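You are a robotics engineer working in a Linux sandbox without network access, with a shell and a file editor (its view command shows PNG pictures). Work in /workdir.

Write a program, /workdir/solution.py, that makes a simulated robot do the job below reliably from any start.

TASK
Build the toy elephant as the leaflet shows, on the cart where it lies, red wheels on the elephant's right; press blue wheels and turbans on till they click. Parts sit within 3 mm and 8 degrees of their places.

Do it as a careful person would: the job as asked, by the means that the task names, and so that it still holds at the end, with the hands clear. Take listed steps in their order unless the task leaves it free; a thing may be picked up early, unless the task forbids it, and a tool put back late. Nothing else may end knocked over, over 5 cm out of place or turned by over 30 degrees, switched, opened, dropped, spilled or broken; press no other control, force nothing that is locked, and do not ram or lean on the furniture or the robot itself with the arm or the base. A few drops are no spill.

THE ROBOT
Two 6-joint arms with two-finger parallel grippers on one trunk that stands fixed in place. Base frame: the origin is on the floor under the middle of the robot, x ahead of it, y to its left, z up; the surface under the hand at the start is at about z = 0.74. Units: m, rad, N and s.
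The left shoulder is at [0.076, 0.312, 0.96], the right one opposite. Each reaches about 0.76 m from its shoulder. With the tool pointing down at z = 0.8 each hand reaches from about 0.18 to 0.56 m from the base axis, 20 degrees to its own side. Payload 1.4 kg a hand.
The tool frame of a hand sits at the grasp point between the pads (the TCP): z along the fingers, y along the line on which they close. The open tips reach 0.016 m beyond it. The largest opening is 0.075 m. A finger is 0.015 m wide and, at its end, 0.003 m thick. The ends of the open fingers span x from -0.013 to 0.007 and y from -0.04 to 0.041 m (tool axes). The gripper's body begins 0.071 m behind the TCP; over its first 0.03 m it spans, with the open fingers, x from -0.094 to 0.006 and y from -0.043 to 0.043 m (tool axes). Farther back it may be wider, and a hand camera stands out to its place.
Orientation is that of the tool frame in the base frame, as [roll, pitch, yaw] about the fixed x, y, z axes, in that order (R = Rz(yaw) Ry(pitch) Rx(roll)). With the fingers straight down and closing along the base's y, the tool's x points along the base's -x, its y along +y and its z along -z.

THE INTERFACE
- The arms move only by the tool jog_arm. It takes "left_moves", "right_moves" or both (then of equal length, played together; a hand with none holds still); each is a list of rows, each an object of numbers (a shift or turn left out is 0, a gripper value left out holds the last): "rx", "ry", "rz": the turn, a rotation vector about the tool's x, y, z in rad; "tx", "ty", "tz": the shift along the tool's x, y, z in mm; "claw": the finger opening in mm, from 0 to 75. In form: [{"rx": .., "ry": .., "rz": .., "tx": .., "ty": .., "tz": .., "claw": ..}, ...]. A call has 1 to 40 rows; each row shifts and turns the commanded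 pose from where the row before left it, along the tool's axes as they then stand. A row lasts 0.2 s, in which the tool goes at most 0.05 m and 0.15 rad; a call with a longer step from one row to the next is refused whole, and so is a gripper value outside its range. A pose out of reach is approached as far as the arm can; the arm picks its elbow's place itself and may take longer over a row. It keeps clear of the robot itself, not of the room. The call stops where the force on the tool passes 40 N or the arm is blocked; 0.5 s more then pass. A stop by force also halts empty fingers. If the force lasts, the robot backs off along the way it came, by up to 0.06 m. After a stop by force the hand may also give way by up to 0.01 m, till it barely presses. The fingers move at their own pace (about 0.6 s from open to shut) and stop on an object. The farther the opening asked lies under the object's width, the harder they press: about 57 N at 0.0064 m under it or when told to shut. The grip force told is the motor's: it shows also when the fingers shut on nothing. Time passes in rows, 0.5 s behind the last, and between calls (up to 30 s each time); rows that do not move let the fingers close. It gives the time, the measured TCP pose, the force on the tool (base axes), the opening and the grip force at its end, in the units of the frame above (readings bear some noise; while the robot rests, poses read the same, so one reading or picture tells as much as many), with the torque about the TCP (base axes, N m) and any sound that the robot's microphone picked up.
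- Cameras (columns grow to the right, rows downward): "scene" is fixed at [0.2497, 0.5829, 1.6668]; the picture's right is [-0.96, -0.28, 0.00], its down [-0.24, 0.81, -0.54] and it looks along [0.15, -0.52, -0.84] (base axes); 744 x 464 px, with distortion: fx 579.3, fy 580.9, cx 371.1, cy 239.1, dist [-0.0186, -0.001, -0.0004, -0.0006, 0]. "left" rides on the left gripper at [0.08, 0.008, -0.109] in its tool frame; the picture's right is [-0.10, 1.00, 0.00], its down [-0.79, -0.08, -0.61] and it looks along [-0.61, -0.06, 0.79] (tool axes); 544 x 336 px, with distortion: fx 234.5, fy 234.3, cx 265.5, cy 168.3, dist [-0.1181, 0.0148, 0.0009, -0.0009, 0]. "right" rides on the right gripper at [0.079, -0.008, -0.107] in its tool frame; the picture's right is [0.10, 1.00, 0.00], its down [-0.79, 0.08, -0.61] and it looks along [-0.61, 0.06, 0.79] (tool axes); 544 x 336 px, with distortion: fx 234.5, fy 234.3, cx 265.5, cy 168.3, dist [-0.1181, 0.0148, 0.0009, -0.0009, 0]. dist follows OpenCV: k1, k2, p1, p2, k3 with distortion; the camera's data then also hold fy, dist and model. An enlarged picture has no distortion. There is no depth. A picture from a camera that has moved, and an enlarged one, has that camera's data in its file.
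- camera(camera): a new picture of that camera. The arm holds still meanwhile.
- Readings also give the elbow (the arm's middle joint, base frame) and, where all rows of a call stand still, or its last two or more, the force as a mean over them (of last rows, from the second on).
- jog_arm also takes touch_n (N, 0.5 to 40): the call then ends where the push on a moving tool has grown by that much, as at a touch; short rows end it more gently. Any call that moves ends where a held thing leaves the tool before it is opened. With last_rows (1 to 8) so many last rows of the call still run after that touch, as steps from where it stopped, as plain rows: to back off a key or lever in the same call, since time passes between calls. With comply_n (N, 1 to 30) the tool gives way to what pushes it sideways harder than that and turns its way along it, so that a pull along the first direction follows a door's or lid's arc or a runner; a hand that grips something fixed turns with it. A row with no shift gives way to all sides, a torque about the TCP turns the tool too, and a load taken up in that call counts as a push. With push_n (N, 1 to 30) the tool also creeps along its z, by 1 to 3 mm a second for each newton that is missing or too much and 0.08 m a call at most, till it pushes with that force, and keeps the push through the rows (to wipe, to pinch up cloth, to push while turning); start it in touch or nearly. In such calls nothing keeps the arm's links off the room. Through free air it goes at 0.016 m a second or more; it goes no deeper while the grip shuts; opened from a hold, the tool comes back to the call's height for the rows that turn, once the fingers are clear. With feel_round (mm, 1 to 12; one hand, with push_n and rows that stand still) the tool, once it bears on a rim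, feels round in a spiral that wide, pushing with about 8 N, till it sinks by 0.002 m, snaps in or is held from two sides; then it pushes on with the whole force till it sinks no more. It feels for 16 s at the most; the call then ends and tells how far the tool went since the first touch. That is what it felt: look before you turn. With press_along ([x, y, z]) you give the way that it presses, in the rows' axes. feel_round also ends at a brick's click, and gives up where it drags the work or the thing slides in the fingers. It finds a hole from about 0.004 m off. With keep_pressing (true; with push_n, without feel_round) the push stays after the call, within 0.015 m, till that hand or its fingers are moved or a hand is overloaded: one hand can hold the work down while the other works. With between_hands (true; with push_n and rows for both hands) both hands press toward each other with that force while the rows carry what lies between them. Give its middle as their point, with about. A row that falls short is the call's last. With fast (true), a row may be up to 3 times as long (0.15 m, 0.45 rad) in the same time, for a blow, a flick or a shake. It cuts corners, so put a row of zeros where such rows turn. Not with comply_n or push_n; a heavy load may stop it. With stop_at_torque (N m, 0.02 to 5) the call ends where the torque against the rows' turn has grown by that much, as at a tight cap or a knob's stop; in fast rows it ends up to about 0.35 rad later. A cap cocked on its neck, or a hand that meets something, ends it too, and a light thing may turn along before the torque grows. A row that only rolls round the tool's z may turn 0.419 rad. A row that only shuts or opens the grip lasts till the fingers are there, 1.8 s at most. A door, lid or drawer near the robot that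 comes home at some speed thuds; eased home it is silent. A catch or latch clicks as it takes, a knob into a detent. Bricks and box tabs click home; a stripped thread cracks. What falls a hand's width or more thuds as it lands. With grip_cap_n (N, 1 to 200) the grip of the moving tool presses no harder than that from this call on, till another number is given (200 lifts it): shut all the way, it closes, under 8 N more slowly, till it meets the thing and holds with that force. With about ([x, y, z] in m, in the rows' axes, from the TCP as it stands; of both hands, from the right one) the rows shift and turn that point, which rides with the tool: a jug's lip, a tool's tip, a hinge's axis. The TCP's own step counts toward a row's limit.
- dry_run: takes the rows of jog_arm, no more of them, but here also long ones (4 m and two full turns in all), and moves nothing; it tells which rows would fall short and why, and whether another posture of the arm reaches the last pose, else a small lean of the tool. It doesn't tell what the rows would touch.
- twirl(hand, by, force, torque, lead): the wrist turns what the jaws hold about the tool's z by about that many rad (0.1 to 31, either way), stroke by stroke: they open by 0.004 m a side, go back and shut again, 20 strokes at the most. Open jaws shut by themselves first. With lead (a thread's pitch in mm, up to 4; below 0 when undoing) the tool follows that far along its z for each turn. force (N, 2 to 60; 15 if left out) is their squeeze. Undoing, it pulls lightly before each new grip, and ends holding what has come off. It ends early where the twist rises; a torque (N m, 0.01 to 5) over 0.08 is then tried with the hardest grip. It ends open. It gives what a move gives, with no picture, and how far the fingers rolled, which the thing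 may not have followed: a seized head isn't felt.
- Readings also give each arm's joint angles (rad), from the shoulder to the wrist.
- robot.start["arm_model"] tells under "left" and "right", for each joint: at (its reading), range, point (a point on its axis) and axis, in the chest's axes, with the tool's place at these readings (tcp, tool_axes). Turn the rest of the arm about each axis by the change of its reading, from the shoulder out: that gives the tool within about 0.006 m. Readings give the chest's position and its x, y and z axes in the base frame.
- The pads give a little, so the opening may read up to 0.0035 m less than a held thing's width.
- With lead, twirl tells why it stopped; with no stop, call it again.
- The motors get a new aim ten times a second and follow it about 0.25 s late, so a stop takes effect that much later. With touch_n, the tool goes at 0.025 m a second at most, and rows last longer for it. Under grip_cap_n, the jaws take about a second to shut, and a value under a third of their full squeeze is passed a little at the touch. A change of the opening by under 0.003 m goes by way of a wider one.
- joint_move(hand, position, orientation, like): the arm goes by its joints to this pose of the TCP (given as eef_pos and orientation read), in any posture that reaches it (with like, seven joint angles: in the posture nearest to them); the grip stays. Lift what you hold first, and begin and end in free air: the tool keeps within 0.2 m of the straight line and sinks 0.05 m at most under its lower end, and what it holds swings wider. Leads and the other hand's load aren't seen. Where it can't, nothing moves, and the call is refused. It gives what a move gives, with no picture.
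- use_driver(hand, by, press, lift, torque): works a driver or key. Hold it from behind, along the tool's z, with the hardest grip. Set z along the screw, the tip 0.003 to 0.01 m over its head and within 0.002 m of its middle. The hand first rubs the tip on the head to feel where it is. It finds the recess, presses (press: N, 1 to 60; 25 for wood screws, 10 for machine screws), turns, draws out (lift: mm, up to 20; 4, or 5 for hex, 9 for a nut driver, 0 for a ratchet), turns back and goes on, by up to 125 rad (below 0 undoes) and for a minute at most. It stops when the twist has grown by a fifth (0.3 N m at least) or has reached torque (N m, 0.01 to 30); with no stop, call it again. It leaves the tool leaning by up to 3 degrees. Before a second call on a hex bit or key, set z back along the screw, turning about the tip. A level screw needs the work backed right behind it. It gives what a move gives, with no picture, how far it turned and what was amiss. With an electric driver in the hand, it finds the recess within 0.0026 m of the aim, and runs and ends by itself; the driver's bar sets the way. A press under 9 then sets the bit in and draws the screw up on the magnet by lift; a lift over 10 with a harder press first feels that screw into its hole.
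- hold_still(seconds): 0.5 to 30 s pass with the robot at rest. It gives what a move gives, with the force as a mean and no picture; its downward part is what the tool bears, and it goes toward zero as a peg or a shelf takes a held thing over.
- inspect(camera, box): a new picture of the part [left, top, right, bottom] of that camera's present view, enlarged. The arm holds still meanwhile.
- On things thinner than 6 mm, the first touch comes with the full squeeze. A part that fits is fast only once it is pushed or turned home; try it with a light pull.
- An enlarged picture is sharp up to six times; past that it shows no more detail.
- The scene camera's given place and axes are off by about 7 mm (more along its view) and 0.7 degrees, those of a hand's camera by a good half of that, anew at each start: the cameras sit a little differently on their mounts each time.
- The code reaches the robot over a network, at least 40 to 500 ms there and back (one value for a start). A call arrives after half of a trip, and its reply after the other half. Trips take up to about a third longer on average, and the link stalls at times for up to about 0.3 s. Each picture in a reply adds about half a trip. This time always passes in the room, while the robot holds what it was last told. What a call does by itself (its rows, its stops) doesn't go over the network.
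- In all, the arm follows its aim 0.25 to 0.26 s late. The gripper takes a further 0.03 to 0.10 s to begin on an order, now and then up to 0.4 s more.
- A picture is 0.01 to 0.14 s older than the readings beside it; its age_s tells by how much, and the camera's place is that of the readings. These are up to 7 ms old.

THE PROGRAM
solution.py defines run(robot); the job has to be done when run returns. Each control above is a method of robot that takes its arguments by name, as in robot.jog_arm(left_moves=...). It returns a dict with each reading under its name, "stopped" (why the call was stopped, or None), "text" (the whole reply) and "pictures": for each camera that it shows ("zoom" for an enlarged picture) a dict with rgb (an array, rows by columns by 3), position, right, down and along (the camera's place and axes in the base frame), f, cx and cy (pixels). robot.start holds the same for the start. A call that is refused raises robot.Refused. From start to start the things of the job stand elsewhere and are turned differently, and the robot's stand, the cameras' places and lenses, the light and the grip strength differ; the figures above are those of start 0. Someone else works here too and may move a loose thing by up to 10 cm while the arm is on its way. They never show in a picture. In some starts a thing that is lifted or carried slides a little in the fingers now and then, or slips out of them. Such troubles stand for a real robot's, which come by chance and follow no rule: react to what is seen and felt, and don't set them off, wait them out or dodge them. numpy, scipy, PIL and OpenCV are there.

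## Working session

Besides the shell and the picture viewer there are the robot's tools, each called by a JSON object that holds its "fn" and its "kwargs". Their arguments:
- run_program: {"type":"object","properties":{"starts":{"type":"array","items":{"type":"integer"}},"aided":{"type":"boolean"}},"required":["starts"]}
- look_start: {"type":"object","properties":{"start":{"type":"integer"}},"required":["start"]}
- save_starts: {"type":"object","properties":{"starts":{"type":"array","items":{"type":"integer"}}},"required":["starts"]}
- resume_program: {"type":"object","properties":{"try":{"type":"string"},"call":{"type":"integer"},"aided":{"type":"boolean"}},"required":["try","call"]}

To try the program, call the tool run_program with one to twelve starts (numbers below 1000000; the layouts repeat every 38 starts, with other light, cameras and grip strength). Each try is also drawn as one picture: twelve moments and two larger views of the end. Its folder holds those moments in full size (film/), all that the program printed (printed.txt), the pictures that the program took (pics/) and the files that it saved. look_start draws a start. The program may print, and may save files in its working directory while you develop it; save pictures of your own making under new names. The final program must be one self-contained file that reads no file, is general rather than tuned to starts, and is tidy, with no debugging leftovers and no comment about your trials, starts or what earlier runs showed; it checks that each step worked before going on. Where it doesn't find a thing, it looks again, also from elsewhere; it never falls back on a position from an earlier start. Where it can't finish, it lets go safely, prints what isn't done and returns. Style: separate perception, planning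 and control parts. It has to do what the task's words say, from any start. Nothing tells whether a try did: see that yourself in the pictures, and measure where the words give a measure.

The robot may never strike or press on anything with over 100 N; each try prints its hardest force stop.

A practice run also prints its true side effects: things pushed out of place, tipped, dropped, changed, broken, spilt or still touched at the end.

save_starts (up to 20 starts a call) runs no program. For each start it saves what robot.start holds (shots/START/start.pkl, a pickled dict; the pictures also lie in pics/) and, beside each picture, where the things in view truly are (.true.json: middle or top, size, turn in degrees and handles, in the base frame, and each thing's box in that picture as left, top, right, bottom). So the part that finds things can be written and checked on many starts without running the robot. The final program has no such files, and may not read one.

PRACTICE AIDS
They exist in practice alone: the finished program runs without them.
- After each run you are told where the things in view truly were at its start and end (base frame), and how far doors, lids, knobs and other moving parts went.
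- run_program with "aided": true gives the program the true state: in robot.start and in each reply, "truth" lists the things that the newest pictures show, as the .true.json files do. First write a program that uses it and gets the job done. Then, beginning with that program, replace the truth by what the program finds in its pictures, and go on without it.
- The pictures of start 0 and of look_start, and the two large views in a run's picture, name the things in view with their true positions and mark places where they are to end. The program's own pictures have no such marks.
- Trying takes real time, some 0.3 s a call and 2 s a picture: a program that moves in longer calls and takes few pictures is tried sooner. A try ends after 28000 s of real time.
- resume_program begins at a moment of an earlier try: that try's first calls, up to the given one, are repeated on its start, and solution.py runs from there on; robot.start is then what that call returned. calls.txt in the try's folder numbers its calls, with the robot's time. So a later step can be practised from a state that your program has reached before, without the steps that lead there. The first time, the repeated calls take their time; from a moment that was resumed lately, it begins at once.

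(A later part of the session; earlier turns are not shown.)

```bash
cd /workdir && ls && wc -l src/* && ls runs
```

```text
dev
pics
runs
shots
solution.py
src
start0
tmp
   189 src/a_geometry.py
   219 src/b_solids.py
   256 src/c_shapes.py
   280 src/d_vision.py
   257 src/e_belief.py
   428 src/f_world.py
   592 src/g_plan.py
   150 src/h_control.py
   164 src/i_lookout.py
   325 src/j_fitter.py
   145 src/k_builder.py
  3005 total
025_start0
025_start1
025_start10
025_start13
025_start16
025_start17
025_start19
025_start2
025_start4
025_start5
025_start8
025_start9
026_start11
026_start12
026_start14
026_start15
026_start18
026_start3
026_start43
026_start47
026_start51
026_start57
026_start6
026_start7
029_start14
029_start39
029_start40
029_start42
029_start46
029_start48
029_start54
029_start55
029_start57
029_start6
029_start81
029_start89
030_start115
030_start116
030_start118
030_start121
030_start122
030_start124
030_start126
030_start129
030_start132
030_start14
030_start89
030_start93
031_start152
031_start153
031_start154
031_start156
031_start157
031_start159
031_start161
031_start163
031_start166
031_start168
031_start169
031_start171
032_start190
032_start191
032_start192
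032_start193
032_start194
032_start195
032_start196
032_start197
032_start198
032_start199
032_start204
032_start207
033_start199
034_start199
035_start199
036_start199
037_start199
037_start200
037_start201
037_start202
037_start203
037_start205
037_start206
037_start208
037_start209
037_start232
037_start233
037_start237
```

```bash
cd /workdir && cat src/j_fitter.py
```

```text
# ======================================================================
# Control: taking, fitting and pressing one part
# ======================================================================

IN_GRIP = variances((0.6, 0.25, 0.6), (0.8, 1.5, 0.8))
SLIPPED = variances((4, 0.3, 4), (1, 10, 1))
SQUEEZE = 7


class Fitter:
    """Handles one part at a time; `taken` is the stance of the last grip, and `gripped` how the part then sat."""

    def __init__(self, world, planner, drive, mover, lookout):
        self.world, self.planner, self.drive, self.mover, self.lookout = world, planner, drive, mover, lookout
        self.taken = self.gripped = None

    def take(self, part, stance):
        """Grips a part and lifts it."""
        world, drive, hand, planned = self.world, self.drive, stance.hand, part.pose
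        strays = (0.2 * ON_TABLE, 25 * ON_TABLE)

        def tool():
            T = part.kind.nearest(part.pose, planned) @ inv(planned) @ stance.tool
            if not part.known or apart(T, stance.tool) > 3.5:
                raise Setback(f"the {part.kind.name} isn't where it was")
            return T

        self.mover.make_room(hand, [stance.tool, shifted(stance.tool, stance.lead_out)])
        self.mover.travel(hand, shifted(stance.tool, stance.lead_out), stance.opening)
        hand.engaged = stance
        if pictures := self.lookout.close_ups(part):
            part.known = world.follow(part, pictures + [hand.camera.shoot()], (*strays, DISPLACED))
        for share in (1, 0.55):
            drive.settle(hand, shifted(tool(), share * stance.lead_out), 1.2, loose=unit(stance.lead_out))
        drive.settle(hand, tool(), 0.9)
        world.follow(part, self.lookout.close_ups(part), strays)
        drive.settle(hand, tool(), 0.9)
        drive.grip(hand, stance.grip.width - SQUEEZE, 4 if stance.askew else 200)
        self.taken = stance
        if not self.holds(hand, 8 if stance.askew else 2):
            raise Setback(f"the fingers don't close on the {part.kind.name} as they should")
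        part.hand_to(hand, SLIPPED if stance.askew else IN_GRIP)
        part.T = inv(stance.grip.T) if stance.askew else self.centred(part, stance.grip)
        hand.held, self.gripped = part, part.T
        self.lift(stance)
        if stance.askew:
            drive.grip(hand, stance.grip.width - SQUEEZE)
        self.check_held(hand)
        hand.engaged, self.gripped = None, part.T

    def lift(self, stance):
        """Lifts the gripped part, pulling a little harder while it is wedged in its rack."""
        hand, start, lead = stance.hand, stance.hand.pose, stance.lead_in
        for share, further in pairwise((0, 1, 1.7, 2.5)):
            self.drive.slide(hand, shifted(start, share * lead), shifted(start, further * lead), 3)
            if gap(hand.pose, start)[:3] @ unit(lead) > norm(lead) - 7:
                return
        part = hand.held
        self.let_go(stance)
        part.known = False
        raise Setback(f"the {part.kind.name} is stuck")

    @staticmethod
    def centred(part, grip):
        """A part's pose in the hand once the fingers have pushed it to their middle."""
        due = part.kind.nearest(inv(grip.T), part.T)
        return shifted(part.T, (apply(due, part.kind.centre) - apply(part.T, part.kind.centre)) * Y)

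    def holds(self, hand, excess=2):
        return -4.5 < hand.opening - self.taken.grip.width < excess

    def check_held(self, hand, point=None, radius=None):
        """Makes sure how the part sits in the hand; the pictures that show it."""
        part = hand.held
        if not self.holds(hand):
            raise Setback(f"the {part.kind.name} has slipped")
        pictures = self.find_held(part, (0.1 * IN_GRIP, SLIPPED), point, radius)
        if not pictures:
            raise Setback(f"the {part.kind.name} isn't seen in the hand")
        return pictures

    def find_held(self, part, strays, point=None, radius=None):
        """Refits the held part, from a second side too if in doubt; the pictures that show it, if any do.

        A faint likeness will do if no picture shows it sitting otherwise.
        """
        shown = []
        for pictures in self.lookout.views(part, point, radius):
            if self.world.follow(part, pictures, strays, [self.gripped]):
                if shown or part.doubt < 1:
                    return pictures
                shown = pictures
        pictures = self.lookout.close_ups(part, point, radius)
        return pictures if self.world.follow(part, pictures, strays[:1], least=FAINT) else []

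    def bring(self, transfer):
        """Carries the held part to its place's lead-in; the stance there, for the grip as it really is."""
        hand, part = transfer.take.hand, transfer.part
        for _ in range(3):
            stance = self.planner.amend(transfer)
            if stance is None:
                break
            hand.engaged = None
            self.mover.make_room(hand, stance.tools())
            self.mover.travel(hand, shifted(stance.tool, stance.lead_in))
            hand.engaged = stance
            self.check_held(hand)
            if stance.grip.slip(part) < 4:
                return stance
        raise Setback(f"the {part.kind.name} sits badly in the hand")

    def let_go(self, stance, site=None):
        hand = stance.hand
        part, hand.held = hand.held, None
        with suppress(Setback):
            self.drive.relax(hand)
        if site:
            self.world.count_fitted(part, site)
        else:
            part.hand_to(self.world.bench, ON_TABLE)
        self.drive.grip(hand, stance.opening)

    def withdraw(self, hand):
        """Draws a hand straight back from the work."""
        stance, hand.engaged = hand.engaged, None
        lead = stance.lead_in if hand.held else stance.lead_out
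        left = np.clip(1 - gap(hand.pose, stance.tool)[:3] @ lead / (lead @ lead), 0, 1.2)
        self.drive.slide(hand, hand.pose, shifted(hand.pose, left * lead), 4)
        self.drive.arms[hand].learn(0.3)

    def free_hands(self):
        """Draws both hands back from the work, and sets down what they still hold."""
        for hand in self.world.hands.values():
            if hand.held and not self.holds(hand, np.inf):
                self.world.lose(hand.held)
                hand.held = None
        with suppress(Setback):
            self.drive.relax(*self.world.hands.values())
        for hand in self.world.hands.values():
            if hand.engaged and not hand.held:
                self.mover.open(hand, max(hand.engaged.opening, hand.opening + 5))
        for hand in self.world.hands.values():
            if hand.engaged:
                self.withdraw(hand)
        for hand in self.world.hands.values():
            if hand.held:
                self.put_back(hand)

    def put_back(self, hand):
        """Sets the held part down somewhere free, or where it was taken if it isn't known how it sits."""
        part, stance = hand.held, self.taken
        seen = self.find_held(part, (IN_GRIP, SLIPPED, 6 * SLIPPED))
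        transfer = self.planner.refuge(hand, stance.grip.width) if seen and self.holds(hand) else None
        if transfer:
            self.set_down(self.bring(transfer), transfer.place)
            return
        self.mover.travel(hand, shifted(stance.tool, stance.lead_in))
        hand.engaged = stance
        for height in np.arange(20, -1, -5):
            self.drive.slide(hand, hand.pose, shifted(stance.tool, height * Z), 2)
            if gap(hand.pose, stance.tool)[2] > height + 3:
                break
        self.let_go(stance)
        part.known = False
        self.withdraw(hand)

    def abandon(self, hand):
        """Lowers the held part as far as there is room under it, and lets go."""
        start, drop = hand.pose, self.planner.room_below(hand) * Z
        with suppress(Setback):
            self.drive.slide(hand, start, shifted(start, -drop), 3)
        self.let_go(self.taken)
        self.drive.slide(hand, hand.pose, shifted(start, 20 * Z))

    def set_down(self, stance, place):
        """Sets the held part on the table, or in its rack."""
        world, drive, hand, part = self.world, self.drive, stance.hand, stance.hand.held
        T = part.kind.nearest(place.T, stance.tool @ part.T)
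        tool = T @ inv(part.T)
        drive.settle(hand, shifted(tool, 14 * Z), 1.0, loose=Z)
        drive.slide(hand, shifted(tool, 14 * Z), shifted(tool, -1.5 * Z), 2)
        self.let_go(stance)
        part.put(inv(world.bench.pose) @ T, ON_TABLE, world.bench)
        self.withdraw(hand)
        part.known = world.follow(part, self.lookout.close_ups(part), (ON_TABLE, 25 * ON_TABLE))

    def insert(self, stance, site, backing=None):
        """Fits the held part to its site and lets go of it."""
        hand, insertion = stance.hand, Insertion(self.world, self.drive, stance, site)
        downward, mouth = insertion.way[2] < -0.9, insertion.mouth()
        for attempt in range(5):
            if downward and attempt % 2 == 0:
                self.lookout.view(self.world.other(hand), mouth, 33, 220, skip=attempt // 2,
                                  across=unit(hand.camera.pose[:3, 3] - mouth), bulk=10 + 0.6 * site.kind.radius)
                self.check_held(hand)
            self.line_up(insertion)
            if insertion.feed(attempt) and (not site.clicks or insertion.press(backing, attempt)):
                break
            insertion.back_off()
        else:
            raise Setback(f"the {site.name} doesn't go home")
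        if downward:
            insertion.straighten()
        self.let_go(stance, site)
        self.withdraw(hand)

    def line_up(self, insertion):
        """Brings the part just in front of its site, by what the cameras show."""
        world, site, hand = self.world, insertion.site, insertion.hand
        base = world.part_at(site.base)
        insertion.settle(site.depth + 9, 1.5)
        for _ in range(4):
            insertion.settle(site.depth + 4, 0.8)
            before = insertion.miss()
            base.loosen(SLIGHTLY)
            pictures = self.check_held(hand, (insertion.mouth() + hand.held.centre) / 2, site.kind.radius + 25)
            if world.fit(pictures).refutes(base):
                raise Setback(f"the {base.kind.name} isn't where it was")
            if insertion.stance.grip.slip(hand.held) > 8:
                raise Setback(f"the {site.name} has shifted in the hand")
            if norm(insertion.miss() - before) < 1:
                break
            hand.linkage.loosen()
        insertion.settle(site.depth + 2.5, 0.5)

    def back(self, stance, axle):
        """Pushes an axle home with the shut fingertips, and leaves them on its wheel."""
        world, drive, hand, way = self.world, self.drive, stance.hand, -unit(stance.lead_in)
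        self.mover.make_room(hand, stance.tools())
        self.mover.travel(hand, shifted(stance.tool, stance.lead_in), 0)
        hand.engaged = stance
        world.follow(axle, self.lookout.close_ups(axle) + [hand.camera.shoot()], (SLIGHTLY, DISPLACED))
        home = world.goal(axle.site)
        tool = shifted(stance.tool, gap(home, stance.tool @ inv(stance.grip.T))[:3])
        start = shifted(tool, (gap(axle.pose, home)[:3] @ way - 5) * way)
        drive.settle(hand, start, 0.8, loose=way)
        drive.slide(hand, start, shifted(tool, 0.5 * way), 2)
        drive.arms[hand].learn(0.3, way)
        drive.push({hand: (tool, 1.5 * way)})
        axle.put(AXLE.nearest(axle.site.T, axle.T), variances(*axle.site.play), world.cart)


class Insertion:
    """The last stretch of a held part's way into its site. Distances count back from where it is home."""

    def __init__(self, world, drive, stance, site):
        self.world, self.drive, self.stance, self.site = world, drive, stance, site
        self.hand, self.part, self.arm = stance.hand, stance.hand.held, drive.arms[stance.hand]
        self.way, self.clicks = world.goal(site)[:3, :3] @ site.way, drive.clicks

    def mouth(self):
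        return apply(self.world.goal(self.site), self.site.lead - self.site.depth * self.site.way)

    def tool(self, distance):
        goal = self.site.kind.nearest(self.world.goal(self.site), self.stance.tool @ self.part.T)
        return goal @ pose(-distance * self.site.way) @ inv(self.part.T)

    def miss(self):
        return apply(self.part.pose, self.site.lead) - apply(self.world.goal(self.site), self.site.lead)

    def distance(self):
        return -self.miss() @ self.way

    def clicked(self):
        return self.site.clicks and self.drive.clicks > self.clicks

    def settle(self, distance, tolerance):
        self.drive.settle(self.hand, self.tool(distance), tolerance, apply(self.part.T, self.site.lead), self.way)

    def feed(self, attempt):
        """Feeds the part in, and stirs it where it sticks; has it got as far as it goes without force?"""
        site, aimed, stuck = self.site, self.site.depth + 2.5, np.inf
        enough = site.short + (3.5 if site.clicks or site.short else 1.5)
        while self.distance() > enough and not self.clicked():
            ahead = max(aimed - (5.5 if aimed > site.depth - 5 else 12), site.short - 0.5)
            self.drive.slide(self.hand, self.tool(aimed), self.tool(ahead), 2)
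            aimed, reached = ahead, self.distance()
            if reached > max(enough, aimed + 2):
                self.stir(attempt)
                aimed = self.distance()
                if aimed > max(enough, min(reached, stuck) - 1):
                    return self.clicked() or aimed < (site.depth - 4.5 if site.clicks else min(3, site.depth / 2))
                stuck = aimed
            elif aimed > site.short + 3:
                self.arm.learn(0.3, self.way)
        return True

    def stir(self, attempt):
        """Leans lightly on the part while leading it round a small spiral."""
        tool, axes = self.tool(self.distance() - 1), pointing(self.way)
        angles = np.arange(1, 25) * np.pi / 4
        radii = (2.5 + 0.7 * attempt) * np.sin(angles / 6)
        targets = [self.hand.exact_joints(shifted(tool, r * axes @ rz(a) @ X)) for a, r in zip(angles, radii)]
        force = (1.5 + 0.5 * attempt) * self.way
        self.drive.play({self.hand: self.arm.rows(targets[:1], force) + self.arm.rows(targets[1:], force)})

    def back_off(self):
        self.drive.slide(self.hand, self.tool(self.distance()), self.tool(self.site.depth + 9), 3)
        self.arm.learn(0.3)

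    def lean(self, force, backing):
        pushes = {self.hand: (self.tool(self.distance()), force * self.way)}
        if backing:
            pushes[backing.hand] = (backing.tool, -(force + 1) * self.way)
        self.drive.push(pushes)

    def press(self, backing, attempt):
        """Presses harder and harder, against the other hand if that backs the work; has it clicked?"""
        if backing:
            backing.tool = backing.hand.pose
        for force in np.arange(4, 11 + 1.5 * attempt, 3):
            self.lean(force, backing)
            if self.clicked():
                break
        self.drive.relax(self.hand, *([backing.hand] if backing else []))
        return self.clicked()

    def straighten(self):
        """Leads the part to the middle of its play, and with it the seat, which turns easily on its peg."""
        for seat in (part for part in self.world.parts if part.kind is SEAT and part.site):
            if self.site.kind in (RIDER, TURBAN):
                seat.put(pose(seat.T[:3, 3], SEAT.nearest(seat.site.T, seat.T)[:3, :3]), SLIGHTLY, seat.parent)
        self.settle(self.distance(), 0.6)
```

```bash
cd /workdir && cat src/k_builder.py
```

```text
# ======================================================================
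# The job
# ======================================================================

MOST_SETBACKS, MOST_CARRIES = 8, 14


class Builder:
    """Takes the leaflet's steps in order, and makes sure of each before the next."""

    def __init__(self, robot):
        self.world = World(robot)
        self.planner, self.drive = Planner(self.world), Drive(robot, self.world)
        self.mover = Mover(self.world, self.planner, self.drive)
        self.lookout = Lookout(self.world, self.planner, self.mover)
        self.fitter = Fitter(self.world, self.planner, self.drive, self.mover, self.lookout)
        self.setbacks, self.carries = Counter(), Counter()
        self.shunned = {site: [] for site in SITES}

    def misfit(self, site):
        """How far a site's part is from its place, as a share of what is allowed."""
        part = self.world.part_at(site)
        goal = part.kind.nearest(self.world.goal(site), part.pose)
        return max(norm(part.centre - apply(goal, part.kind.centre)) / 3, norm(gap(part.pose, goal)[3:]) / (8 * DEG))

    def is_done(self, site):
        part = self.world.part_at(site)
        return part is not None and part.approved

    def undone(self):
        return [site for site in SITES if not self.is_done(site)]

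    def build(self):
        """Works till a review finds every part in its place."""
        surveyed = shaken = False
        while True:
            site = next(iter(self.undone()), None)
            try:
                if not surveyed:
                    self.lookout.survey()
                    surveyed = True
                if site and not shaken:
                    self.advance(site)
                    continue
                self.stand_back()
                self.review()
                shaken = False
                if not self.undone():
                    return
            except Setback as setback:
                print(f"Setback at the {site.name if site else 'review'}: {setback}")
                self.setbacks[site] += 1
                if self.setbacks[site] > MOST_SETBACKS:
                    raise
                if site and not shaken and self.fitter.taken:
                    self.shunned[site].append(self.fitter.taken)
                shaken = True

    def stand_back(self):
        self.fitter.free_hands()
        for hand in self.world.hands.values():
            self.mover.park(hand)

    def give_up(self):
        for _ in range(3):
            with suppress(Setback):
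                return self.stand_back()
        for hand in self.world.hands.values():
            with suppress(Setback):
                if hand.held:
                    self.fitter.abandon(hand)
                self.mover.park(hand)

    def review(self):
        """Looks whether the fitted parts still sit where they did."""
        for site in SITES:
            if self.world.part_at(site) and not site.clicks:
                self.inspect(site)

    def inspect(self, site):
        """Looks at a fitted part, with what is on it, till it is seen in its place or thrice out of it."""
        part = self.world.part_at(site)
        before, sightings = part.T, []
        allowed = 1 if part.approved else min(0.75 + 0.08 * self.setbacks[site], 1)
        for pictures in self.lookout.views(part):
            part.put(before, variances(*site.play), part.parent)
            if self.world.follow(part, pictures, (SLIGHTLY, DISPLACED)):
                sightings.append(part.T)
                if self.misfit(site) < (0.5 if len(sightings) == 1 else allowed) or len(sightings) == 3:
                    break
        if sightings:
            part.T = sightings[-1]
            part.approved = self.misfit(site) < allowed
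        else:
            self.world.lose(part)

    def advance(self, site):
        """Makes the next carry or push that a site calls for."""
        world, fitter, part = self.world, self.fitter, self.world.part_at(site)
        self.carries[site] += 1
        fitter.taken = None
        if self.carries[site] > MOST_CARRIES:
            raise Setback("it takes too many carries")
        if part and site.kind is not AXLE:
            world.unfit(part)
        self.lookout.refresh()
        backing = self.planner.backing(site.base or site) if site.kind in (AXLE, WHEEL) else None
        if site.kind in (AXLE, WHEEL) and backing is None:
            raise Setback("the axle is out of reach")
        if not world.part_at(site):
            self.carry(site, backing)
        if part := world.part_at(site):
            if site.kind is AXLE:
                fitter.back(backing, part)
            if backing:
                fitter.withdraw(backing.hand)
            self.inspect(site.base if site.clicks else site)
            if not self.is_done(site):
                raise Setback("it doesn't sit in its place")

    def carry(self, site, backing):
        transfer, fitter = self.planner.next_carry(site, backing, self.shunned[site]), self.fitter
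        if transfer is None:
            raise Setback("no way to do it was found")
        fitter.take(transfer.part, transfer.take)
        stance = fitter.bring(transfer)
        if transfer.place.site is None:
            fitter.set_down(stance, transfer.place)
        elif site.kind is WHEEL:
            fitter.back(backing, self.world.part_at(site.base))
            fitter.insert(stance, site, backing)
        else:
            fitter.insert(stance, site)


def run(robot):
    builder = Builder(robot)
    try:
        builder.build()
        print("The elephant is built.")
    except Setback as setback:
        builder.give_up()
        print(f"Stopped, since {setback}. Not done: {', '.join(site.name for site in builder.undone())}.")
```

```bash
cd /workdir && cat src/h_control.py && cat src/c_shapes.py
```

```text
# ======================================================================
# Control: the soft arms, moved by the belief
# ======================================================================

class Setback(Exception):
    """A step went wrong, and may be tried again."""


class Arm:
    """Turns joint targets into rows. Rows only shift the motors' aim, so that aim is tracked here.

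    The aim leads the joints by their friction and by what they give under a load, and the tool by a learnt offset.
    """

    STIFFNESS = np.array([80, 80, 80, 10, 10, 10]) * 1e3
    FRICTION, LOAD_FRICTION = np.array([0.15, 0.11, 0.15, 0.22, 0.26, 0.24]) * DEG, 0.027 * DEG
    REVERSAL, MOST_OFFSET = 0.25 * DEG, np.repeat([25, 4 * DEG], 3)

    def __init__(self, hand, reply):
        self.hand, self.kinematics = hand, hand.kinematics
        self.sense, self.give = np.zeros(6), np.zeros(6)
        self.read(reply)
        self.restart()

    def read(self, reply):
        self.q = self.latest = self.kinematics.inverse(tool_reading(reply, self.hand.name))
        self.urge = np.zeros(6)
        self.hand.read(self.q, self.sense, 1000 * reply[self.hand.name + "_gripper_width"])

    def restart(self):
        """Takes the aim from where the arm is."""
        self.aim, self.expected = self.kinematics.forward(self.q + self.give), self.q
        self.offset, self.lessons = np.zeros(6), 0

    def learn(self, gain, blocked=(0, 0, 0)):
        """Adds a share of the last move's miss to the offset, except along a direction that may be blocked."""
        self.lessons += 1
        miss = gap(self.kinematics.forward(self.expected), self.kinematics.forward(self.q))
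        miss[:3] -= np.multiply(blocked, miss[:3] @ blocked)
        self.offset = np.clip(self.offset + max(gain, 0.8 / self.lessons) * miss, -self.MOST_OFFSET, self.MOST_OFFSET)

    def give_under(self, q, force):
        """How far the joints give when the tool bears the held part and pushes with this force."""
        wrench, part = np.r_[force, 0.0, 0.0, 0.0], self.hand.held
        if part:
            lever = self.kinematics.forward(q)[:3, :3] @ apply(part.T, part.kind.centre)
            wrench += part.kind.weight * np.r_[Z, np.cross(lever, Z)]
        return wrench @ self.kinematics.jacobian(q) / self.STIFFNESS

    def rows(self, targets, force=(0, 0, 0)):
        """Rows through these joint targets, while the tool's push changes evenly to `force`.

        The robot rounds each row to 0.1 mm and 0.01 degrees.
        """
        if min(q[2] for q in targets) < min(self.kinematics.LOW[2], self.q[2] - 0.05):
            raise Setback("the arm would have to stretch too far")
        targets = self.kinematics.limited(np.array(targets), 0.005)
        gives = np.linspace(self.give, self.give_under(targets[-1], force), len(targets) + 1)
        friction = self.FRICTION + self.LOAD_FRICTION * np.abs(self.kinematics.gravity(targets[-1]))
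        rows = []
        for q, self.give in zip(targets, gives[1:]):
            self.sense, self.urge = np.clip([self.sense, self.urge] + (q - self.latest) / self.REVERSAL, -1, 1)
            self.expected = self.latest = q
            aim = self.kinematics.forward(self.kinematics.limited(q + friction * self.urge + self.give, 0.002))
            start, step = self.aim, gap(nudged(aim, self.offset), self.aim)
            count = int(max(norm(step[:3]) / 45, norm(step[3:]) / 0.14)) + 1
            for share in np.arange(1, count + 1) / count:
                local = inv(self.aim) @ nudged(start, share * step)
                shift, spin = local[:3, 3].round(1), (rotvec(local[:3, :3]) / DEG).round(2) * DEG
                self.aim = self.aim @ pose(shift, rot(spin))
                rows.append(dict(zip(("tx", "ty", "tz", "rx", "ry", "rz"), map(float, (*shift, *spin)))))
        return rows


class Drive:
    """Moves the hands to true poses, and listens for clicks."""

    def __init__(self, robot, world):
        self.robot, self.reply, self.clicks = robot, robot.start, 0
        self.arms = {hand: Arm(hand, robot.start) for hand in world.hands.values()}

    def play(self, moves, **options):
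        """Plays {hand: rows} together."""
        length = max(map(len, moves.values()))
        for first in range(0, length, 40):
            rows = {hand.name + "_moves": (rows + [{}] * (length - len(rows)))[first:first + 40]
                    for hand, rows in moves.items()}
            try:
                reply = self.reply = self.robot.jog_arm(**rows, **options)
            except self.robot.Refused as refusal:
                reply = dict(self.reply, heard=None, stopped=f"a move was refused ({refusal})")
            self.clicks += any(sound in str(reply.get("heard")) for sound in ("click", "snap"))
            for arm in self.arms.values():
                arm.read(reply)
            if reply["stopped"] or "out of reach" in reply["text"]:
                self.recover(moves, reply["stopped"])
                raise Setback(reply["stopped"] or "the arm fell short")

    def recover(self, moving, stopped):
        """Finds the aims again after rows were cut short. A stop ends the push of both arms."""
        for hand, arm in self.arms.items():
            if stopped:
                emptied = hand in moving and "left the tool" in stopped
                arm.give = np.zeros(6) if emptied else arm.give_under(arm.q, 0 * Z)
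            if stopped or hand in moving:
                arm.restart()

    def run(self, hand, path):
        """Runs along tool poses through free air."""
        arm = self.arms[hand]
        self.play({hand: arm.rows([hand.exact_joints(T) for T in path]) + [{}]})
        arm.learn(0.15)

    def slide(self, hand, start, end, pace=5):
        """Moves along a straight line, by `pace` in each row."""
        step = gap(end, start)
        shares = evenly(0, 1, pace / (norm(step[:3]) + 60 * norm(step[3:]) + 1e-6))[1:]
        self.play({hand: self.arms[hand].rows([hand.exact_joints(nudged(start, share * step)) for share in shares])})

    def settle(self, hand, T, tolerance, point=(0, 0, 7), loose=(0, 0, 0)):
        """Goes to a pose in free air till a point of the tool is within tolerance, or thrice that along `loose`.

        Every move scatters a little, so the tolerance grows from one try to the next.
        """
        arm = self.arms[hand]
        offset = arm.offset
        for attempt in range(10):
            miss = apply(T, point) - apply(hand.pose, point)
            if norm(miss) > (4 + 14 * 0.7 ** attempt if attempt else 80):
                arm.offset = offset
                raise Setback("the hand doesn't get to its pose")
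            close = norm(miss - np.multiply(loose, miss @ loose) * 2 / 3) < (1 + 0.2 * attempt) * tolerance
            if close and norm(gap(T, hand.pose)[3:]) < DEG:
                return
            self.slide(hand, hand.pose, T)
            arm.learn(0.3)

    def push(self, pushes, rows=3):
        """Holds each hand at a pose while it pushes with a force: {hand: (pose, force)}."""
        self.play({hand: self.arms[hand].rows([hand.exact_joints(T)] * rows, force) for hand, (T, force) in pushes.items()})

    def relax(self, *hands):
        """Lets the hands rest where they are, pushing on nothing."""
        rows = 2 + int(max(np.abs(self.arms[hand].give).max() for hand in hands) / 0.03)
        self.push({hand: (hand.pose, (0, 0, 0)) for hand in hands}, rows)

    def grip(self, hand, opening, force=200):
        self.play({hand: [{"claw": float(np.clip(opening, 0, 75))}, {}]}, grip_cap_n=force)


# ======================================================================
# The kit: shapes of the parts and of the holders screwed to the table
# ======================================================================

def holder_shapes():
    """The cradle and the three racks, measured from the middle of the cradle's foot."""
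    cradle = [block(0, 0, 134.1, 59.4, 0, 39, "brown")]
    for side in (-1, 1):
        cradle += [block(0, 34.2 * side, 59.6, 11.5, 0, 48.4, "brown"),
                   block(0, 49.8 * side, 59.6, 20, 0, 5.3, "brown")]
    axle_rack = [block(-75, 200.1, 139.8, 111.8, 0, 11.5, "brown",
                       [oblong(x, 238, 42.6, 15.1) for x in (-115, -35)])]
    for x in (-115, -35):
        fork = [(-11.9, 12), (11.9, 12), (11.9, 29.8), (5.8, 29.8), (5.8, 22), (-5.8, 22), (-5.8, 29.8), (-11.9, 29.8)]
        axle_rack.append(cutout([np.add(fork, (x, 0))], 178.1, 188, "brown"))
    wheel_rack = [block(-75.1, -150, 139.8, 39.8, 0, 11.5, "brown",
                        [oblong(x, -150, 42.6, 15.1) for x in (-115, -35)])]
    ear_rack = [block(100.1, -215.2, 35.8, 149.8, 0, 15.4, "brown",
                      [oblong(100, -187, 8.4, 80), circle(100, -270.4, 5.1)])]
    return cradle, axle_rack, wheel_rack, ear_rack


def cart_shape():
    pockets = [oblong(33.2 * end, 0, 27.8, 29.7) for end in (-1, 1)]
    holes = [circle(113.1 * end, 0, 10.2) for end in (-1, 1)]
    shape = [block(0, 0, 256, 59.8, *layer) for layer in
             ((39, 43.1, "pine"), (43.1, 47.4, "pine", holes), (47.4, 53.1, "pine", holes + pockets))]
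    for x in (-80.1, 80.1):
        shape.append(cutout([oblong(x, 30.2, 25.5, 22), circle(x, 27.8, 6.6, 16)], -29.9, 29.9, "pine"))
        shape.append(cutout([circle(x, 27.8, 6.8, 16)], -28.8, 28.8, "pine"))
        shape.append(cutout([circle(x, 27.8, 5.7, 16)], -28.9, 28.9, "black"))
    return shape


def wheel_shape(paint, hub):
    face = [(11.9, 6.5, "yellow"), (16, 6.5, paint), (22.1, 6.5), (23.7, 4.9)]
    back = [(23.7, 4.9), (22.1, 6.5), (16, 6.5, "yellow"), (11.9, 6.5, paint), (hub, 6.5), (hub, -6.5)]
    return Lathe([(hub, -6.5, paint)] + [(r, -z, *rest) for r, z, *rest in face] + back)


def axle_shape():
    return [wheel_shape("red", 5.2),
            Lathe([(0, -6.5, "beech"), (5.2, -6.5), (5.2, 68.7), (3.5, 70.7), (3.5, 81), (2.6, 82.5), (0, 82.5)])]


def figure_shape(paint, peg):
    body = [(0, 0, paint), (8, 0), (8.8, 1), (8.8, 14.6, "yellow"), (8.8, 17.8, paint), (8.8, 20.8),
            (7.4, 25.5), (5.1, 28.5)]
    head = [(7.9 * np.cos(a), 35.7 + 7.9 * np.sin(a), "beech") for a in np.arange(-54, 91, 18) * DEG]
    if peg:
        head = head[:-2] + [(3.2, 43.3), (3.2, 46.5), (2.3, 47.4), (0, 47.4)]
    return [Lathe(body + head)]


def turban_shape():
    return [Lathe([(0, 5, "orange"), (3.2, 5), (3.2, 0), (8.6, 0), (10.4, 2.5), (10.4, 4.8, "white"),
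                   (10.4, 7.4, "orange"), (10.4, 10.4), (8, 13.5), (4, 15.6), (0, 16)])]


def parasol_shape():
    return [Lathe([(0, 0, "beech"), (3, 0), (4, 1), (4, 70)]),
            Lathe([(0, 70, "yellow"), (27.9, 70), (27.9, 74.1, "orange"), (19.8, 82.1), (17, 83.5),
                   (7, 88), (7, 100), (4.5, 102.7), (0, 102.7)])]


def elephant_shape():
    """Its origin lies on the ground between the feet; the trunk points along +x."""
    side = [(-45.7, 0), (-20.4, 0), (-20.4, 24), (-17.1, 29.5), (-12, 31.4), (12, 31.4), (17.1, 29.5), (20.4, 24), (20.4, 0),
            (45.7, 0), (45.7, 43), (49, 45.9), (64, 47.9), (70, 52.7), (72.5, 50), (72.2, 30), (74.6, 24),
            (81, 18.5), (87, 18), (94.2, 24), (95.5, 28), (90.5, 29.2), (86.5, 27.2), (84.3, 31),
            (84, 38), (93.3, 77), (91, 83), (84.4, 94), (81, 98.9), (74, 101.5), (54.1, 101.5),
            (54.1, 77.3), (46.1, 77.3), (46.1, 101.5), (38.3, 99.6), (32.4, 87.4), (-37, 87.4), (-42.5, 85.5),
            (-49.9, 74), (-53.7, 67), (-45.7, 34)]
    peg = np.vstack([np.c_[oblong(-4, 0, width, width), np.full(4, z)]
                     for width, z in ((9.1, 87), (9.1, 100.4), (6.8, 101.9))])
    tusk = [(62.3, 62.1), (66.2, 54.6), (80, 51.7), (89.8, 57.5), (77.9, 57.6)]
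    return [cutout([side], -13.9, 13.9, "grey"), Hull(peg, "beech"), cutout([tusk], -14.1, 14.1, "white"),
            cutout([circle(74.1, 81.8, 4.3, 12)], -14.1, 14.1, "white"),
            cutout([circle(74.1, 81.8, 2.1, 12)], -14.2, 14.2, "black")]


def ears_shape():
    half = [(14.9, 26.4), (14.9, 8.8), (21, 0), (31, 0), (38.5, 7), (42.3, 17), (45, 30), (46, 40),
            (42.9, 47.5), (36, 51.6), (29, 54.1), (21, 51.9), (10, 49.2), (4, 49.5)]
    return [cutout([half + [(-x, z) for x, z in half[::-1]]], -3.4, 3.4, "pink")]


def saddle_shape():
    half = [(14.7, 34.4), (14.7, 0), (19.5, 0), (19.5, 34.4)]
    walls = [Prism([np.multiply(half, (side, 1))], -26.9, 26.9, "red", pose(R=np.column_stack([Y, Z, X])))
             for side in (-1, 1)]
    petal = [(5.9, -22.5), (9.5, -12.5), (12.4, -5), (13.5, 0), (12.4, 5), (9.5, 12.5)]
    flower = [(r * np.sin((a + b) * DEG), 17 + r * np.cos((a + b) * DEG)) for a in range(0, 360, 45) for r, b in petal]
    prints = [cutout([outline], 16 * side, y * side, paint) for side in (-1, 1)
              for outline, y, paint in ((flower, 19.55, "yellow"), (circle(0, 17, 2.8, 12), 19.6, "green"))]
    return [block(0, 0, 53.8, 39, 34.4, 39.2, "red", [oblong(0, 0, 9.8, 9.8)]), *walls, *prints]


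def seat_shape():
    holes = [circle(-22.5, 0, 9.4), circle(22.5, 0, 9.4), circle(0, 0, 4.3, 16)]
    return [block(0, 0, 69.6, 33.7, 0, 8, "yellow", [oblong(0, 0, 10.4, 10.4)]),
            block(0, 0, 69.6, 33.7, 8, 9.7, "yellow"), block(0, 0, 69.6, 33.7, 9.7, 21.4, "yellow", holes)]


def finger_shape(side):
    """One finger in the tool's axes, its pad on the plane y = 0: the tip, the root and the slide."""
    tip = [(5, 0, 16), (5.8, 1.9, 16), (-6.3, 0, 16), (-6.3, 1.9, 16), (6.5, 0, 14), (6.4, 2.5, 14)]
    neck = [(6, 0.7, -10), (6.5, 6.4, -10), (-28.5, 0.5, -10), (-29, 6.5, -10)]
    root = [(6.5, 3.6, -50), (7.4, 21.7, -50), (-69, 3.8, -50), (-69, 23.6, -50)]
    slide = box_corners((-94, 2, -67), (5, 23, -50))
    return [Hull(np.multiply(points, (1, side, 1)), padding=padding)
            for points, padding in ((tip + neck, 0), (neck + root, 0), (slide, 3))]


def hand_shape(side):
    """The palm, the motors behind it and the camera on its rod, in the tool's axes."""
    camera = apply(pose((80, 8 * side, -109), ry(-37.5 * DEG)), box_corners((-16, -16, -27), (16, 16, -1)))
    return [*PALM, rod((-44, 0, -90), (-44, 0, -198), 33), Hull(camera, padding=4), rod((-30, 0, -110), (88, 8 * side, -122), 9)]


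PALM = [Hull(box_corners((-94, -43, -92), (6, 43, -64)), padding=3)]
HAND_EXTREMES = np.array([(5.5, 0, 16), (-6.3, 0, 16), (105, 0, -118), (93, 0, -100),
                          *product((-94, 5), (-25, 25), [-50]), *product((-94, 5), (-43, 43), [-64]), (-44, 0, -200)])
SIGHT = [rod((80, 0, -109), (8, 0, -6), 4)]
FINGERS = {side: finger_shape(side) for side in (-1, 1)}
LINKS = [[rod(60 * Z, 294 * Z, 41, "white")],
         [rod(-30 * Z, 282 * Z, 41, "white"), Hull(box_corners((-54, -30, -30), (54, 68, 110)), padding=4)],
         [rod(-30 * Z, 104 * Z, 41), rod((0, 0, 68), (0, 102, 68), 38)]]
TRUNK = [Hull(box_corners((-90, -450, 790), (168, 450, 858))), rod((-40, 0, 850), (-40, 0, 1600), 55),
         *(rod((60, 300 * side, 850), (60, 300 * side, 1005), 88) for side in (-1, 1))]
LEAFLET = Hull(box_corners((0, -210, 0), (2, 210, 297)) @ ry(30 * DEG).T + 11 * Z, "paper")
LEAFLET_STAND = Hull(np.vstack([LEAFLET.corners, box_corners((-6, -210, 0), (190, 210, 1))]), padding=4)
NEIGHBOURS = [Hull(box_corners(*box)) for box in (
    ((-115, -470, 0), (-55, -408, 22)), ((-190, -800, 0), (300, -445, 66)), ((-190, 445, 0), (300, 800, 50)))]
NEIGHBOURS += [Hull(LEAFLET_STAND.corners + (195, 700 * side, 0)) for side in (-1, 1)]
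WORK_AREA = np.array([(-240, -440), (340, 430)])
SPARE_AREA = np.array([(-212, -400), (252, 402)])


class Kind:
    """What is known of one sort of part.

    turns: how many turns about its z leave it looking the same (ROUND for a turned part).
    rests: the directions that point down when it lies on the table, the usual one first.
    pinches: (point, closing axis, width, cost) for each way that the fingers may close on it.
    weight: in N, where it is enough to bend an arm.
    rolls: the angles about its x axis that leave its outline the same, but not its faces.
    """

    def __init__(self, name, shape, paints, turns, rests, pinches, weight=0.0, rolls=()):
        self.name, self.shape, self.pinches, self.weight = name, shape, pinches, weight
        self.paints = [PAINT[paint] for paint in paints.split()]
        self.round = turns == ROUND
        self.symmetries = np.array([pose(R=rz(2 * np.pi * i / turns)) for i in range(turns)])
        self.points = surface_points(shape, 3)
        self.hulls = [Hull(solid.corners) for solid in shape]
        self.centre = (self.points.min(0) + self.points.max(0)) / 2
        if self.round:
            self.centre[:2] = 0
        self.radius = np.linalg.norm(self.points - self.centre, axis=1).max()
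        self.rests = [self.resting(unit(down)) for down in rests]
        self.rolls = [turn(angle * DEG * X, self.centre) for angle in rolls]

    def nearest(self, T, other):
        """Of the poses that look the same as T, the one nearest to another."""
        R = T[:3, :3].T @ other[:3, :3]
        angle, period = np.arctan2(R[1, 0] - R[0, 1], R[0, 0] + R[1, 1]), 2 * np.pi / len(self.symmetries)
        return T @ pose(R=rz(angle if self.round else period * np.round(angle / period)))

    def attitudes(self):
        """Orientations some 35 degrees apart that cover all the ways it can look."""
        kept = np.eye(3)[None]
        for R in Rotation.random(3000, random_state=0).as_matrix():
            if np.einsum("aij,bij->ab", R @ self.symmetries[:, :3, :3], kept).max() < 1 + 2 * np.cos(33 * DEG):
                kept = np.vstack([kept, [R]])
        return kept

    def rest_like(self, T):
        """The way of resting that is nearest to this pose."""
        return max(self.rests, key=lambda rest: ((T @ self.symmetries)[:, 2, :3] @ rest[0][2, :3]).max())

    def resting(self, down):
        """Its pose on the table with its centre over the origin, and the angle after which that pose repeats."""
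        R = np.eye(3) if down[2] < -0.999 else pointing(-down).T
        period = 2 * np.pi / (len(self.symmetries) if abs(down[2]) > 0.999 else 1)
        return pose(np.r_[-(R @ self.centre)[:2], -(self.points @ R[2]).min()], R), period


ROUND = 24
FIGURE_PINCHES = [(18 * Z, X, 17.6, 0), (9 * Z, X, 17.6, 0.3)]
CART = Kind("cart", cart_shape(), "pine", 2, [], [])
AXLE = Kind("axle", axle_shape(), "red", ROUND, [(0.966, 0, 0.26), -Z],
            [(16 * X, Z, 13, 0), (-3 * Z, X, 47.4, 2.5), *((z * Z, X, 10.4, 1) for z in (25, 40, 62))])
WHEEL = Kind("wheel", [wheel_shape("blue", 3.8)], "blue", ROUND, [-Z, X],
             [(z * Z, X, 47.4, cost) for z, cost in ((0, 0), (2.5, 0.1), (4.9, 0.3))])
ELEPHANT = Kind("elephant", elephant_shape(), "grey", 1, [-Z, Y, -Y],
                [((15, 0, 68), Y, 27.8, 0), ((-20, 0, 68), Y, 27.8, 1), ((65, 0, 78), Y, 27.8, 1),
                 ((-4, 0, 95), X, 9.1, 2), ((33, 0, 10), X, 25.3, 2)], weight=1.5)
EARS = Kind("ears", ears_shape(), "pink", 2, [Y],
            [((0, 0, 40), Y, 6.8, 0), ((28, 0, 40), Y, 6.8, 0), ((36, 0, 34), Y, 6.8, 0.2),
             *(pinch for y in (-2, 2) for pinch in (((29.4, y, 15), X, 29, 1), ((28, y, 27), Z, 54, 1)))])
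SADDLE = Kind("saddle", saddle_shape(), "red", 2, [-Z, Z, Y, X],
              [(30 * Z, Y, 39, 0), (36 * Z, X, 53.8, 0.8), (12 * Z, Y, 39, 1), ((0, 17, 20), X, 53.8, 1)],
              rolls=(90, 180, 270))
SEAT = Kind("seat", seat_shape(), "yellow", 2, [-Z, Z, Y, X],
            [(13 * Z, Y, 33.7, 0), ((20, 0, 13), Y, 33.7, 0.8), (11 * Z, Z, 21.4, 1), (13 * Z, X, 69.6, 2)],
            rolls=[180])
RIDER = Kind("rider", figure_shape("blue", True), "blue", ROUND, [-Z, X], FIGURE_PINCHES)
GUARD = Kind("guard", figure_shape("green", False), "green", ROUND, [-Z, X], FIGURE_PINCHES)
TURBAN = Kind("turban", turban_shape(), "orange", ROUND, [-Z, X, Z], [(7 * Z, X, 20.8, 0), (8.5 * Z, X, 20.8, 0.4)])
PARASOL = Kind("parasol", parasol_shape(), "orange yellow", ROUND, [(0.777, 0, 0.629), (0.945, 0, -0.327)],
               [(26 * Z, X, 8, 0), (48 * Z, X, 8, 0), (72 * Z, X, 55.8, 0.5), (95 * Z, X, 14, 0.3)])
LOOSE_KINDS = (PARASOL, ELEPHANT, SADDLE, SEAT, RIDER, RIDER, GUARD, GUARD, TURBAN, TURBAN)

ACROSS = rx(np.pi / 2)
RACKED = [(AXLE, pose((x, 238, 27.6), ACROSS)) for x in (-115, -35)]
RACKED += [(WHEEL, pose((x, -150, 27.6), ACROSS)) for x in (-115, -35)]
RACKED += [(EARS, pose((100, -187, 4), rz(np.pi / 2)))]
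EARS_ON_DECK = [pose((x, y, 53.1), rz(yaw * DEG)) for x, y, yaw in ((97, 21, 0), (97, -21, 0), (94, 0, 45), (88, 0, 90), (94, 0, 135))]


class Site:
    """A place in the toy: a part of this kind belongs at the pose T on the part at the site `base`.

    It goes in along `way`, by `depth` from where its point `lead` could first touch (both in its own axes).
    `play` is how far (mm, degrees) it can shift there, and `clicks` says that it has to be pressed home.
    It is let go `short` of its place where a finger would be caught.
    """

    def __init__(self, name, kind, base, T, depth, play, way=-Z, lead=0, clicks=False, short=0):
        self.name, self.kind, self.base, self.T, self.short = name, kind, base, T, short
        self.depth, self.play, self.way, self.lead, self.clicks = depth, play, way, lead * Z, clicks


def leaflet_steps():
    """The sites in the leaflet's order. The elephant faces the robot, which puts the red wheels on its right."""
    ends = (("front", -1), ("rear", 1))
    axles = [Site(f"{end} axle", AXLE, None, pose((80.1 * s, 37, 27.6), ACROSS), 75.5, ((0.6, 1, 0.6), 0.5), Z, 82.5,
                  short=13) for end, s in ends]
    wheels = [Site(f"{end} blue wheel", WHEEL, axle, pose(76.3 * Z), 12.7, (0.3, 1), lead=-6.5, clicks=True)
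              for (end, _), axle in zip(ends, axles)]
    elephant = Site("elephant", ELEPHANT, None, pose(47.9 * Z, rz(np.pi)), 5.7, (0.7, 0.6))
    ears = Site("ears", EARS, elephant, pose((50.1, 0, 52.1), rz(np.pi / 2)), 49.5, (0.6, 1.5), lead=26.4)
    saddle = Site("saddle", SADDLE, elephant, pose((-4, 0, 54.4)), 34.5, (0.4, 1), lead=15)
    seat = Site("seat", SEAT, elephant, pose((-4, 0, 94.2)), 8.5, (0.4, 2))
    riders = [Site(f"{end} rider", RIDER, seat, pose((-22.5 * s, 0, 9.9)), 12, (0.4, 0.7)) for end, s in ends[::-1]]
    turbans = [Site(f"{end} turban", TURBAN, rider, pose(42 * Z), 6, (0.3, 2), clicks=True)
               for (end, _), rider in zip(ends[::-1], riders)]
    parasol = Site("parasol", PARASOL, seat, pose(9.9 * Z), 12, (0.3, 2))
    guards = [Site(f"{end} guard", GUARD, None, pose((113.1 * s, 0, 43.2)), 10.2, (0.6, 0.7)) for end, s in ends[::-1]]
    return [*axles, *wheels, elephant, ears, saddle, seat, *riders, *turbans, parasol, *guards]


SITES = leaflet_steps()
```

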